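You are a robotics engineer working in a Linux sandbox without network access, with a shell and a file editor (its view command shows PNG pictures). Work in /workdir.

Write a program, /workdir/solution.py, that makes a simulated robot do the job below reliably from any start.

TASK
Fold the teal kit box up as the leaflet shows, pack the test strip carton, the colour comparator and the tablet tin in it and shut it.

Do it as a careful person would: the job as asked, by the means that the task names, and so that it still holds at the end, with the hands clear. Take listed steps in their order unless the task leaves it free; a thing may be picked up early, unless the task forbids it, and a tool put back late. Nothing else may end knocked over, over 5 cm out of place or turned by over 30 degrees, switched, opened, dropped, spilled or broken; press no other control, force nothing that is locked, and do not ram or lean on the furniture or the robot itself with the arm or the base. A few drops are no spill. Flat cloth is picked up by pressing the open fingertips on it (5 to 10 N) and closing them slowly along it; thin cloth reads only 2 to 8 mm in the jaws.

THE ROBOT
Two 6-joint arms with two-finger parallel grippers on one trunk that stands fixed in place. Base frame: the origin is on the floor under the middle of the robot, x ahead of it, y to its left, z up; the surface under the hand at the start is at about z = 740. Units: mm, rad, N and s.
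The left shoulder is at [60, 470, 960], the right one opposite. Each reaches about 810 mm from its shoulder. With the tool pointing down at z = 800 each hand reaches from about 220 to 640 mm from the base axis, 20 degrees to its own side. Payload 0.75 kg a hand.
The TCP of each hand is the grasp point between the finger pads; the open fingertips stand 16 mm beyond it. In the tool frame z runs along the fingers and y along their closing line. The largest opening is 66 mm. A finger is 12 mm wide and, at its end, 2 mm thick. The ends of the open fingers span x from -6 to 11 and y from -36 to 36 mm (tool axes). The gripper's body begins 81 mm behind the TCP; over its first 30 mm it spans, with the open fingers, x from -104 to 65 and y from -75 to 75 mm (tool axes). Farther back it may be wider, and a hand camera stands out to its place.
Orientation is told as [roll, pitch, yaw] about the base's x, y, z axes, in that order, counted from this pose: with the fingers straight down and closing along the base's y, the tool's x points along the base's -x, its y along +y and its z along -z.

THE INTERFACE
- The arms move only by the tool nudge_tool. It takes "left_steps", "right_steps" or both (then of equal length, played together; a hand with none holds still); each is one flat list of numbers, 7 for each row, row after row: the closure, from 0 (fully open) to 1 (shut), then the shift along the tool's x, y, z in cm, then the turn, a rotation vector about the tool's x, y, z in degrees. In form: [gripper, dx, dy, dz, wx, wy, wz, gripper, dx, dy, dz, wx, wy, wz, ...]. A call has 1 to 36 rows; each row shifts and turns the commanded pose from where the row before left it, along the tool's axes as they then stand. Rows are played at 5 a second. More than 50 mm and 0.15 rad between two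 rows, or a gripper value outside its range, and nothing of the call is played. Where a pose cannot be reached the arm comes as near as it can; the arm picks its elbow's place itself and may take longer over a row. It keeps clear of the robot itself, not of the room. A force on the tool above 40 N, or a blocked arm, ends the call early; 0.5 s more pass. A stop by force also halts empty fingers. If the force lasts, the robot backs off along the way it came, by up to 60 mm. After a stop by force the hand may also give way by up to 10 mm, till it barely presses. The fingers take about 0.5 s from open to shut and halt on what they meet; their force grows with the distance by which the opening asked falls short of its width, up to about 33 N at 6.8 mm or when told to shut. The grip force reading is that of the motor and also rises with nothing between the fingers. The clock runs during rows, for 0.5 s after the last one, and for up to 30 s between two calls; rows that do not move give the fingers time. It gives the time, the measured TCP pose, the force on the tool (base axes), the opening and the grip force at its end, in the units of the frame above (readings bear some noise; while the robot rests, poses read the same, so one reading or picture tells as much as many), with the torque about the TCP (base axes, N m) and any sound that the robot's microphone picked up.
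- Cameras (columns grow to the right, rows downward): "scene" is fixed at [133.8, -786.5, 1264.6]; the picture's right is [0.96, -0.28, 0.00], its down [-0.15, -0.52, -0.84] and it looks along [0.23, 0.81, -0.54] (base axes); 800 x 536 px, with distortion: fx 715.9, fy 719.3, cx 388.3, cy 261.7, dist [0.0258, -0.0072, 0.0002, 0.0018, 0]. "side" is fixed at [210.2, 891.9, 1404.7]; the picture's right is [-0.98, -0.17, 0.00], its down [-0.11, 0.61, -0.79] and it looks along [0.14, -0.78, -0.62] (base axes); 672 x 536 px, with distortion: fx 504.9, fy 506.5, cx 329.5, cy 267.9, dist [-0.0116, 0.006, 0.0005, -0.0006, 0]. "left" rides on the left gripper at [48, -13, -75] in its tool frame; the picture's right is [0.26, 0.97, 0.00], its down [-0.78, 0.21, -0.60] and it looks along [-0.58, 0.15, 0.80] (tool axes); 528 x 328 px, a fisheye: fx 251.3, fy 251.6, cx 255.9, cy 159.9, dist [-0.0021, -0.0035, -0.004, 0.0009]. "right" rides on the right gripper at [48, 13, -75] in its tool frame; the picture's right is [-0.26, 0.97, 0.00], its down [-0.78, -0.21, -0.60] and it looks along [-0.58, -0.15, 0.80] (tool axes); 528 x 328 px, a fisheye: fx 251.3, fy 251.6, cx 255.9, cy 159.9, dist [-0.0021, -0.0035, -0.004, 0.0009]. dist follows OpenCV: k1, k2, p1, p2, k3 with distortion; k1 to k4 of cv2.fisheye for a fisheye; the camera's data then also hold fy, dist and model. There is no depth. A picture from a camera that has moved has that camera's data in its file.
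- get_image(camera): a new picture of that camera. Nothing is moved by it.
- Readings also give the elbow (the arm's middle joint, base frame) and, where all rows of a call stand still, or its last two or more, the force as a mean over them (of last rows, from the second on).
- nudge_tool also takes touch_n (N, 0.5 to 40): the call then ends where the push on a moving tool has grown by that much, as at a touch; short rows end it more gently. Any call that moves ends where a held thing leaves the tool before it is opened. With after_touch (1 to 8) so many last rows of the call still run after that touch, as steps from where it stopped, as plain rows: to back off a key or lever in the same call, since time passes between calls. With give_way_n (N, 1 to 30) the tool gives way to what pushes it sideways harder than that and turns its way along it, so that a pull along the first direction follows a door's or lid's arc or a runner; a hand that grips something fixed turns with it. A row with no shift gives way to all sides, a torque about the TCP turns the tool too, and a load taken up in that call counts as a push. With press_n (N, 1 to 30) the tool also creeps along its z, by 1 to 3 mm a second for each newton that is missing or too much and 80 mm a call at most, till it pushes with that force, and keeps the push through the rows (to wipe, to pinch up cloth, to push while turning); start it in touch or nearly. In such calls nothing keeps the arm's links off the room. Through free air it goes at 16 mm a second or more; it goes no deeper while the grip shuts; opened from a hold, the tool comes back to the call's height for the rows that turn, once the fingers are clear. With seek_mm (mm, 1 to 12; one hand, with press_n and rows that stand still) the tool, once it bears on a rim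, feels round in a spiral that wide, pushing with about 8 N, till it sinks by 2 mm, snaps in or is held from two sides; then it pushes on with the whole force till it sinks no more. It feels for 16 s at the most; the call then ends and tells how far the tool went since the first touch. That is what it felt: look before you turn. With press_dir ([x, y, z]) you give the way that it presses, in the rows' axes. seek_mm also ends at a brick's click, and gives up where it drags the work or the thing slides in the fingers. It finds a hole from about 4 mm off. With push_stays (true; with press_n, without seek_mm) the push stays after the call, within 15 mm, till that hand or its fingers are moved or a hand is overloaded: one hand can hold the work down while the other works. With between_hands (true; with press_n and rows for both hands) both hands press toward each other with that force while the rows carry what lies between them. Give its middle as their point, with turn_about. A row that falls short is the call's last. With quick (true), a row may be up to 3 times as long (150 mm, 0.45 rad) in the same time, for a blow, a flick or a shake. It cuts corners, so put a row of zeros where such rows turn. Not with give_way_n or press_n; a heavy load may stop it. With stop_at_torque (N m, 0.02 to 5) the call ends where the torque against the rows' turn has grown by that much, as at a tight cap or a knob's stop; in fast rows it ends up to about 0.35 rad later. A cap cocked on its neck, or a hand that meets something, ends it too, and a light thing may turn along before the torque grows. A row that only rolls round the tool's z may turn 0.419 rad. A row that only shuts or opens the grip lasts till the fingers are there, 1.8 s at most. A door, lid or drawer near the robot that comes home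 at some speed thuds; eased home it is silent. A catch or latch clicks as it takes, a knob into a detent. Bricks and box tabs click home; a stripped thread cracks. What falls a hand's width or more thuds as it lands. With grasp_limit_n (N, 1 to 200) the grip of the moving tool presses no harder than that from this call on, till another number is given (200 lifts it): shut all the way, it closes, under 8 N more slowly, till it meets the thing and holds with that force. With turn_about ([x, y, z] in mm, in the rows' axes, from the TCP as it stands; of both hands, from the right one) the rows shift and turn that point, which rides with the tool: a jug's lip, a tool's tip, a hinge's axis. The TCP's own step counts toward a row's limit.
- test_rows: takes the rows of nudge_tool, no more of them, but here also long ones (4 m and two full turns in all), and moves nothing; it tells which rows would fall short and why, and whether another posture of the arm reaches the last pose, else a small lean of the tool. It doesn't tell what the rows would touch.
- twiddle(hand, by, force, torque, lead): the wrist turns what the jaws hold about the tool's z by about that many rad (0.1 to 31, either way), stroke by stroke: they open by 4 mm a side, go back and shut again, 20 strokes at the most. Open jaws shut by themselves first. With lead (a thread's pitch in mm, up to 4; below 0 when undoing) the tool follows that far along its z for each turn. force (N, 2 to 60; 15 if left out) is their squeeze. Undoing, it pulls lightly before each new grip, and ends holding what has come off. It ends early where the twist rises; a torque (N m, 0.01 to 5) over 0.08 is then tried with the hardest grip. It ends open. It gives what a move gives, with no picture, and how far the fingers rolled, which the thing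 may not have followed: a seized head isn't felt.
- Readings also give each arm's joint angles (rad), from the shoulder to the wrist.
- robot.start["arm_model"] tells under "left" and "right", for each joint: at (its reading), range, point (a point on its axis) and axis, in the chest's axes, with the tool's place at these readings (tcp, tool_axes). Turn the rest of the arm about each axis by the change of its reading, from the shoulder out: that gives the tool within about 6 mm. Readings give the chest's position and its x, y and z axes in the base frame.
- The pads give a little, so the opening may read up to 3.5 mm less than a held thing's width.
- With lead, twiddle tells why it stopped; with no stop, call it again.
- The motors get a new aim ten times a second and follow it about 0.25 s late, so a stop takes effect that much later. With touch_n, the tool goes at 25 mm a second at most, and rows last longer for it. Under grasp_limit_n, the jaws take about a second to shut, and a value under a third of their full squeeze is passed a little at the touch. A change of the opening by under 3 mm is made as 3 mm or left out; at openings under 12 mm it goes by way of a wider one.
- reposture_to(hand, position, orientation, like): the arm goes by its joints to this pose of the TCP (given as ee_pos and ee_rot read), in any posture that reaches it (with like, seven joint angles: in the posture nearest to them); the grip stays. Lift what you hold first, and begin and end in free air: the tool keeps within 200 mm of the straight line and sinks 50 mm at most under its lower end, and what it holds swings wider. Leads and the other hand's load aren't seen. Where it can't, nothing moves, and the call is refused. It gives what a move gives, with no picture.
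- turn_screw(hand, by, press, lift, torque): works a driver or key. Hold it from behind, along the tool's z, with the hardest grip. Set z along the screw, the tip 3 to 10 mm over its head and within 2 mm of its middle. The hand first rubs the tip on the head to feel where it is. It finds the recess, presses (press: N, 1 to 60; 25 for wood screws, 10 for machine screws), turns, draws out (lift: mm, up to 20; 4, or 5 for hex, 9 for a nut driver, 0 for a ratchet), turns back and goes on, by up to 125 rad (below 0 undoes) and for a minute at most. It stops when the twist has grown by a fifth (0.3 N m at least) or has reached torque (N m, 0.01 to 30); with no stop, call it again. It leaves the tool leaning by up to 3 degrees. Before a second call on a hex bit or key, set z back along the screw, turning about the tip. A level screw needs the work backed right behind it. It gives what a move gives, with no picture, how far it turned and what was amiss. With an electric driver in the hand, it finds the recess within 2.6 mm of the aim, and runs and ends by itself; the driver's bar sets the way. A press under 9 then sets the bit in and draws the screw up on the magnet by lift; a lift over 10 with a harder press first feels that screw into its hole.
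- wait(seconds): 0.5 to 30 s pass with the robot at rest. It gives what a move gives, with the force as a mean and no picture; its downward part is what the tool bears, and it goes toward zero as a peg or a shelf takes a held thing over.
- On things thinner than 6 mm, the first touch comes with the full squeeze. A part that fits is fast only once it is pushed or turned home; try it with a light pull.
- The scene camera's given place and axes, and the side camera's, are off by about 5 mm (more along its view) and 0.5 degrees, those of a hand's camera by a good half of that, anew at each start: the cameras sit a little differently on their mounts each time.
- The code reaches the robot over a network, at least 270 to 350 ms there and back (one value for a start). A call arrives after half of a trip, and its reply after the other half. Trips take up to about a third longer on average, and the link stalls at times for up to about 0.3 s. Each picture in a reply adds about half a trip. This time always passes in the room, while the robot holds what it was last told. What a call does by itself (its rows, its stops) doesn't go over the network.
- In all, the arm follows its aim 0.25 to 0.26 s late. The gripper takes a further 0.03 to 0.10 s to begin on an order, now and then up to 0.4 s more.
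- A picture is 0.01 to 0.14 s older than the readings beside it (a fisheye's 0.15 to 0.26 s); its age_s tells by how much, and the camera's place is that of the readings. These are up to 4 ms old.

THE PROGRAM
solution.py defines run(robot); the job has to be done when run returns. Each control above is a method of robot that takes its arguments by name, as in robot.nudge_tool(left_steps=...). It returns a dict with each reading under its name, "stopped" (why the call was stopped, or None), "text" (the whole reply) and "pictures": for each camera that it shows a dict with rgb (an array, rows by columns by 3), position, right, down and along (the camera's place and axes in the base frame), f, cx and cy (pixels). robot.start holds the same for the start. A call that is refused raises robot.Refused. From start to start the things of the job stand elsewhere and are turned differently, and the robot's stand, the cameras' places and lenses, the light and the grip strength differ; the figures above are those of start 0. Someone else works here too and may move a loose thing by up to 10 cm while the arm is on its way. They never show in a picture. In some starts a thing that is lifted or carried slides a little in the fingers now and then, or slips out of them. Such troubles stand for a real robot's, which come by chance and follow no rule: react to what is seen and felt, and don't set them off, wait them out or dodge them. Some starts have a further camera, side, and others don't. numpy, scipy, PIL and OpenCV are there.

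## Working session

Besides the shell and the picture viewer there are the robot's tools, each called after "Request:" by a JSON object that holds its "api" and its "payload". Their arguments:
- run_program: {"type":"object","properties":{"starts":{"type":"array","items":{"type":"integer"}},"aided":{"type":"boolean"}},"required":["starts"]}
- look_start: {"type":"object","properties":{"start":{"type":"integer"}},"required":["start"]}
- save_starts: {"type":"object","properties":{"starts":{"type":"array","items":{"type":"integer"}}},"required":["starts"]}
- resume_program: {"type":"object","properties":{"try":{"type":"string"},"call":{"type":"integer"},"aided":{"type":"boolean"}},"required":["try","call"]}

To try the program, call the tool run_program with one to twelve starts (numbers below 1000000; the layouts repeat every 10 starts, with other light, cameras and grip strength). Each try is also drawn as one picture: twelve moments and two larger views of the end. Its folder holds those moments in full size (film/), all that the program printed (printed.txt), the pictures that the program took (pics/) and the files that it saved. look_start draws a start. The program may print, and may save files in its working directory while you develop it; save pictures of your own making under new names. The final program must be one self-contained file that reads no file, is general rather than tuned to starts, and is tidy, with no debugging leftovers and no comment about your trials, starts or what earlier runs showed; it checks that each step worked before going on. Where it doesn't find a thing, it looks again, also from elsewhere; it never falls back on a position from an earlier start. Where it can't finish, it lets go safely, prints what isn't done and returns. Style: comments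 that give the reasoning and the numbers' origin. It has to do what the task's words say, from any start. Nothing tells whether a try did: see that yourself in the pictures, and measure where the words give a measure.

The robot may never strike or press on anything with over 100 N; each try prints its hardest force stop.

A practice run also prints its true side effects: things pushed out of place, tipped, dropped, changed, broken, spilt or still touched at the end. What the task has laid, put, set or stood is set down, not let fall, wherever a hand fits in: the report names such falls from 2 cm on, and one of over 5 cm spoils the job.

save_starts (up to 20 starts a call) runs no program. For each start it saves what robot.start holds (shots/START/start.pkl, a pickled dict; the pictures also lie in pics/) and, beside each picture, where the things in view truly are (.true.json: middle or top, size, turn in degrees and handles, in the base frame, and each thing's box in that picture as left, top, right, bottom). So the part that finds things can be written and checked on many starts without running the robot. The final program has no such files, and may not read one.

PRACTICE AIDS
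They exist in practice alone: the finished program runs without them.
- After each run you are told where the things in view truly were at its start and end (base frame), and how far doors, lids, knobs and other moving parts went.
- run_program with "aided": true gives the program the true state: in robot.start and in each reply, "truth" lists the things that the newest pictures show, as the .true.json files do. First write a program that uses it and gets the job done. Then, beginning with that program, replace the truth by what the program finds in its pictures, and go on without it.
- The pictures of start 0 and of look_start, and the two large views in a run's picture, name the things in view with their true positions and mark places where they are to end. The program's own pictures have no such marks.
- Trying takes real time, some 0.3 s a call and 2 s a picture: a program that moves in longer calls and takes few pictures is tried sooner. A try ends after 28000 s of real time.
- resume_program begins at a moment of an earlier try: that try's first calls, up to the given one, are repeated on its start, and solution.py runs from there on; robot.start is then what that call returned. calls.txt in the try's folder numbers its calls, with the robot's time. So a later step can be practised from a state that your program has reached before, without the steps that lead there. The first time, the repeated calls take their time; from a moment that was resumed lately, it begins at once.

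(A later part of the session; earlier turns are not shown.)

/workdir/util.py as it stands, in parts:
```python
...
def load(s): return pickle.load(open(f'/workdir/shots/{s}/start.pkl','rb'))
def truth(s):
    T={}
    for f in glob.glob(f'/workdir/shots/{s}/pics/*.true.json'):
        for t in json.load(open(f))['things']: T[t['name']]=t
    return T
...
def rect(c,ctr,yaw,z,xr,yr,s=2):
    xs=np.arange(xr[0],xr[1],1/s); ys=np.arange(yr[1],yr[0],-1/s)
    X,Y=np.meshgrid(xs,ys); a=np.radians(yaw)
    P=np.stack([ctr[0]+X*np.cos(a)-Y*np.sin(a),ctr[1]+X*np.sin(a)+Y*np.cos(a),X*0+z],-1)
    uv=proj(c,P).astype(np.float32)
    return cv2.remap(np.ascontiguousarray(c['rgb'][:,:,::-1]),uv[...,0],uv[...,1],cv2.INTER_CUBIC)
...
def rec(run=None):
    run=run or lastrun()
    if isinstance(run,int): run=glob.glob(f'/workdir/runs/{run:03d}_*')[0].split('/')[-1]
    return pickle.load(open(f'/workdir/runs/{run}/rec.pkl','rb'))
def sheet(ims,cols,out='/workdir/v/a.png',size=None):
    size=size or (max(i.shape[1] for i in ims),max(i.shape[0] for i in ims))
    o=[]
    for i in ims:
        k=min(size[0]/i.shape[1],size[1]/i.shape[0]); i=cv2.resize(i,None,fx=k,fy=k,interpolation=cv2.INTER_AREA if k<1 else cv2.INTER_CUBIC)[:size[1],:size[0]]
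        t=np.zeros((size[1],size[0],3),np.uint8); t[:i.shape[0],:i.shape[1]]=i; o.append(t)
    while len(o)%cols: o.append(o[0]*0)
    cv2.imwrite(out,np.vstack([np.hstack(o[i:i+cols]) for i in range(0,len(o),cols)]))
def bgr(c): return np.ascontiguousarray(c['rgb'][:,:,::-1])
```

View /workdir/v/a.png

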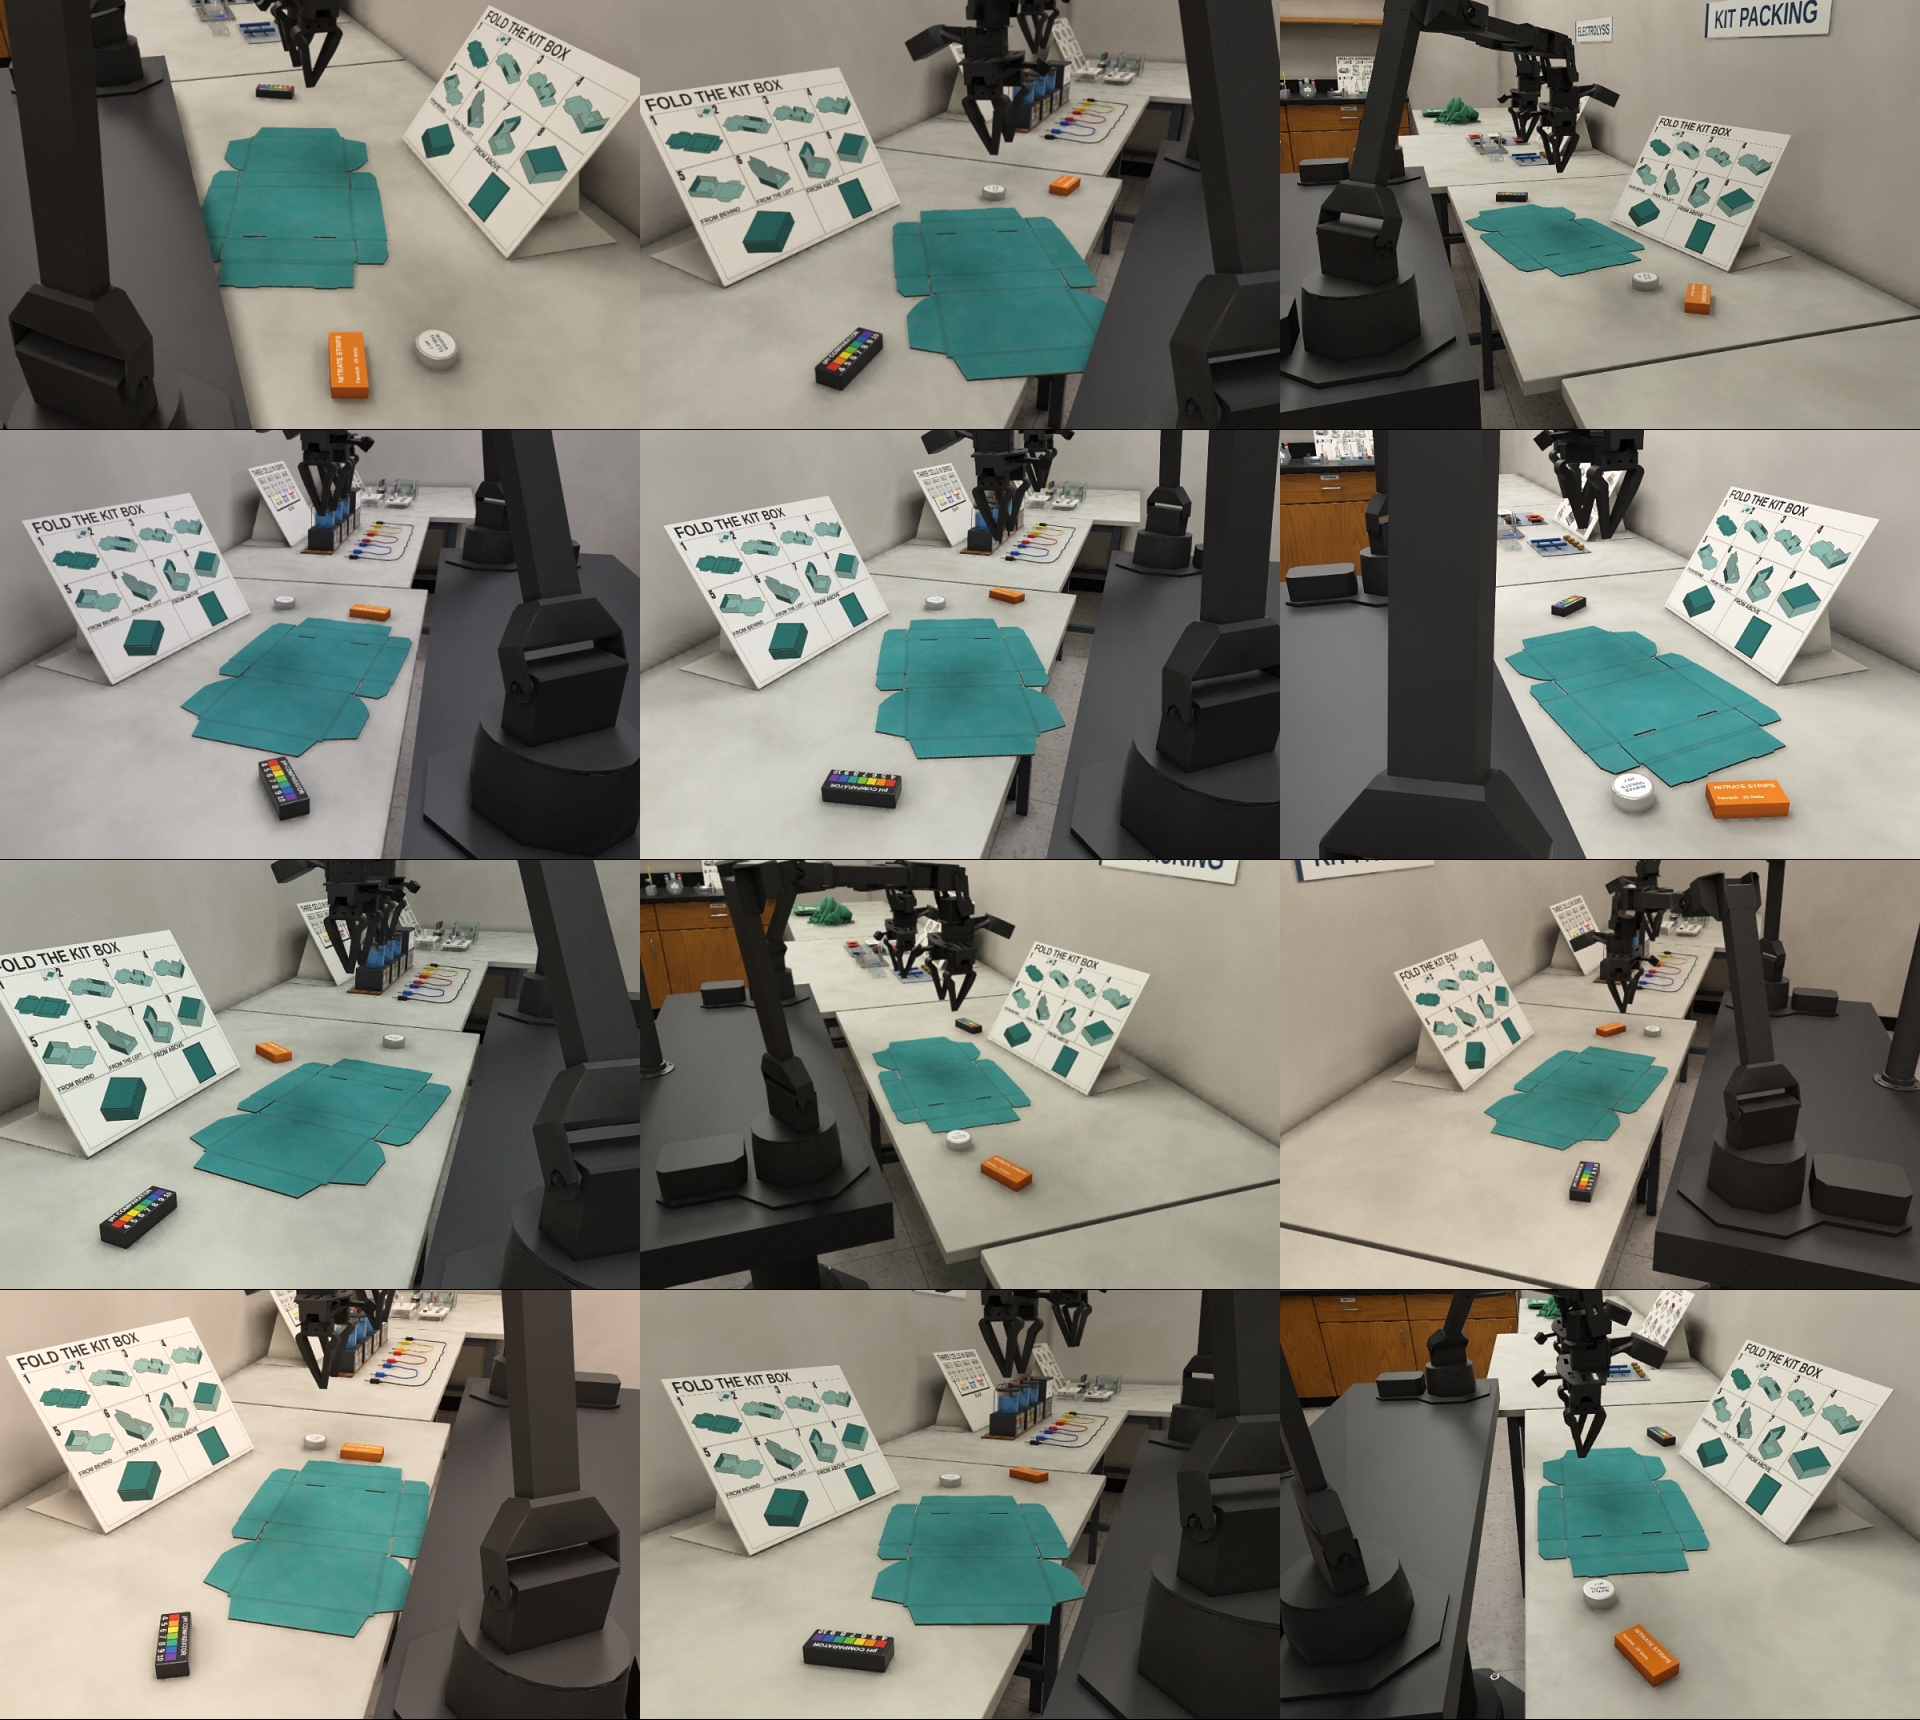

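```bash
cd /workdir; python -c "
from util import *
ims=[]
for s in range(10):
    P=load(s)['pictures']; T=truth(s); l=T.get('leaflet',{}); print(s,l.get('centre'),l.get('yaw'),l.get('size'),[k for k in T if not k.startswith('teal')])
    i=rect(P['right'],(0,0),0,740,(150,700),(-450,300),.55)
    for x in (200,250,600): cv2.line(i,(int((x-150)*.55),0),(int((x-150)*.55),25),(0,0,255),1); cv2.line(i,(int((x-150)*.55),235),(int((x-150)*.55),260),(0,0,255),1)
    ims.append(i)
sheet(ims,5)
"
```

```text
0 None None None ['test strip carton', 'colour comparator', 'tablet tin']
1 None None None ['test strip carton', 'colour comparator', 'tablet tin']
2 None None None ['test strip carton', 'colour comparator', 'tablet tin']
3 None None None ['test strip carton', 'colour comparator', 'tablet tin']
4 None None None ['test strip carton', 'colour comparator', 'tablet tin']
5 None None None ['test strip carton', 'colour comparator', 'tablet tin']
6 None None None ['test strip carton', 'colour comparator', 'tablet tin']
7 None None None ['test strip carton', 'colour comparator', 'tablet tin']
8 None None None ['test strip carton', 'colour comparator', 'tablet tin']
9 None None None ['test strip carton', 'colour comparator', 'tablet tin']
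```

View /workdir/v/a.png

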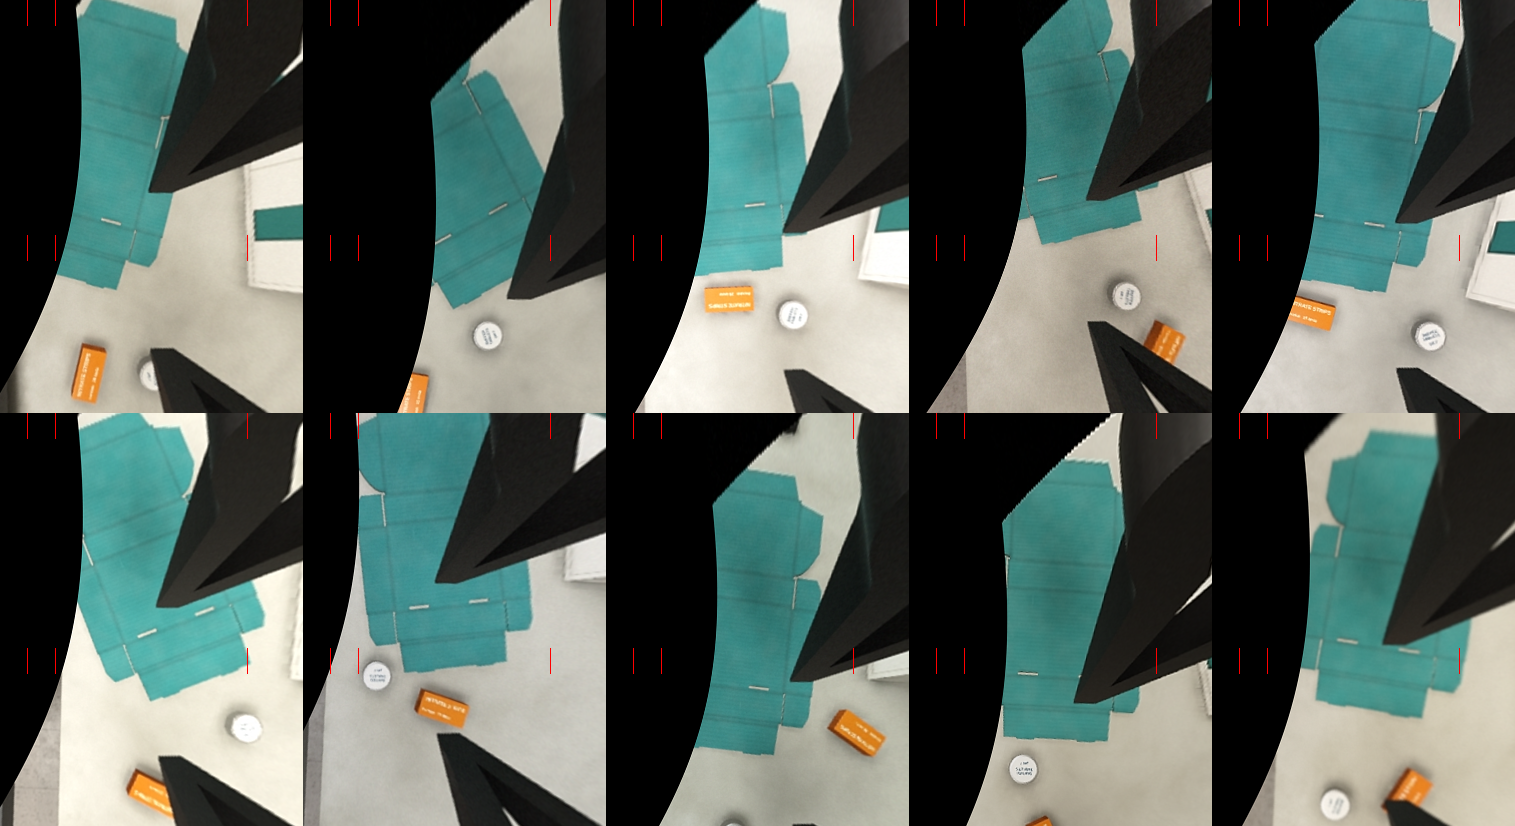

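```bash
cd /workdir; python -c "
from util import *
ims=[]
for s in range(10):
    P=load(s)['pictures']
    i=rect(P['scene'],(0,0),0,740,(150,750),(-450,450),.5)
    for x in (200,250,600): 
        for y in (0,215,430): cv2.line(i,(int((x-150)*.5),y),(int((x-150)*.5),y+20),(0,0,255),1)
    ims.append(i)
sheet(ims,5)
"
```

```text
(no output)
```

View /workdir/v/a.png

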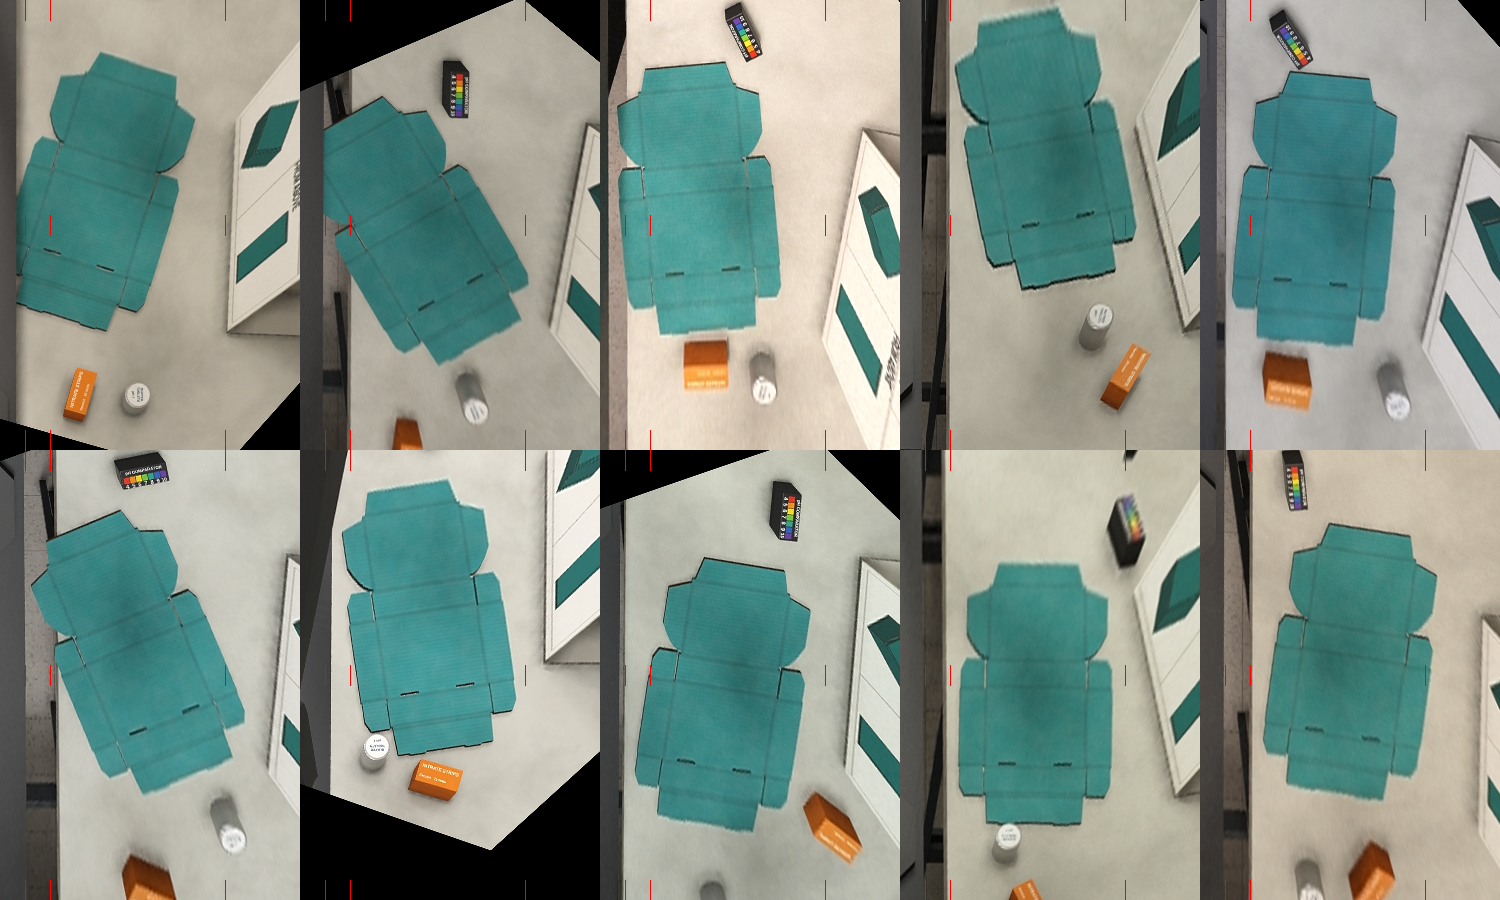

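```bash
cd /workdir; python -c "
from util import *
L=[]
for r in (20,22,31,32,34,35):
    for e in rec(r)[1:]:
        for c,p in (e['pics'] or {}).items():
            if c in('left','right'): L.append((r,e['n'],c,p))
print([l[:3] for l in L])
import itertools
sel=L[::max(1,len(L)//6)][:6]
sheet([bgr(l[3]) for l in sel],3,size=(660,410))
"
```

```text
[(20, 24, 'left'), (20, 30, 'left'), (20, 47, 'right'), (20, 53, 'right'), (22, 74, 'right'), (22, 84, 'right'), (22, 100, 'left'), (22, 110, 'left'), (31, 126, 'right'), (31, 136, 'right'), (31, 154, 'right'), (31, 159, 'right'), (32, 172, 'right'), (32, 175, 'right'), (34, 170, 'right'), (34, 173, 'right'), (35, 187, 'left'), (35, 198, 'left'), (35, 208, 'left'), (35, 217, 'left')]
```

View /workdir/v/a.png

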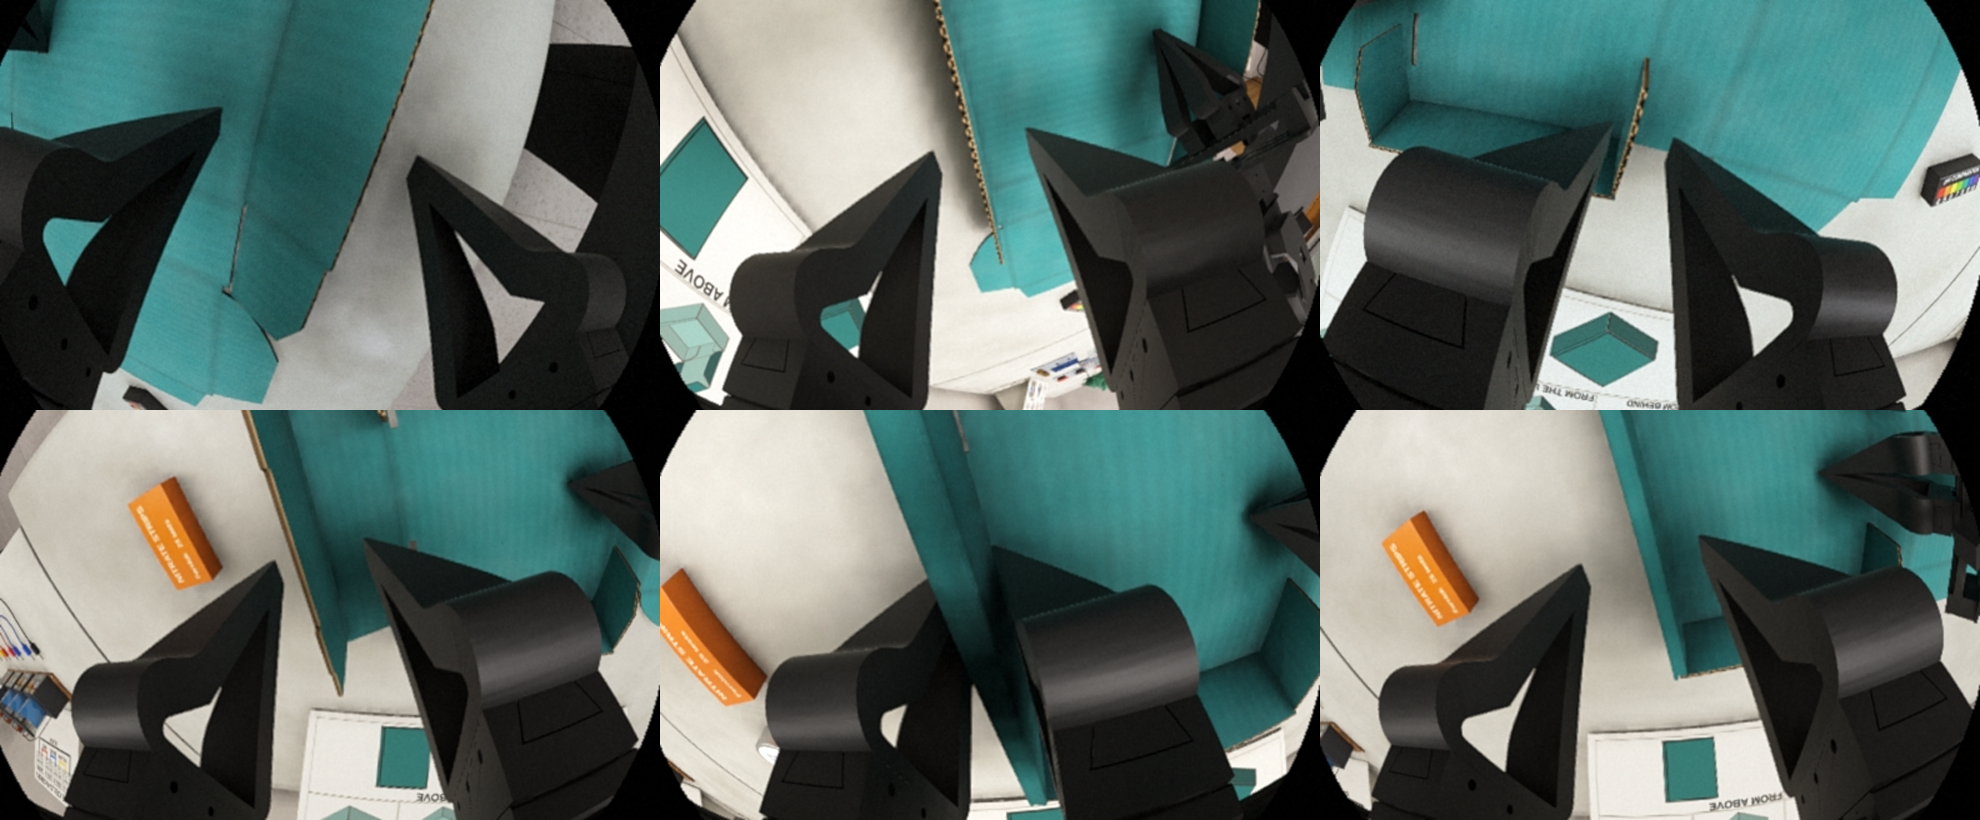

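```bash
cd /workdir; python -c "
from util import *
ims=[]
for name,z,cases in (('colour comparator',762,((1,'scene'),(5,'scene'),(7,'scene'),(4,'scene'),(1,'left'),(7,'left'))),('tablet tin',760,((0,'scene'),(5,'right'),(2,'right'),(9,'right'),(3,'right'),(5,'scene')))):
  for s,c in cases:
    P=load(s)['pictures']; t=truth(s)[name]; ims.append(rect(P[c],t['centre'][:2],t['yaw'],z,(-65,65),(-45,45),2.4))
print(t, truth(1)['colour comparator'])
sheet(ims,6)
"
```

```text
{'name': 'tablet tin', 'centre': [570.0, -250.0, 750.0], 'size': [51.0, 51.0, 20.0], 'yaw': 2.0, 'tilt': 0, 'foot_top_z': [740.0, 760.0]} {'name': 'colour comparator', 'centre': [447.0, 292.0, 751.0], 'size': [90.0, 36.0, 22.0], 'yaw': -91.0, 'tilt': 0, 'foot_top_z': [740.0, 762.0]}
```

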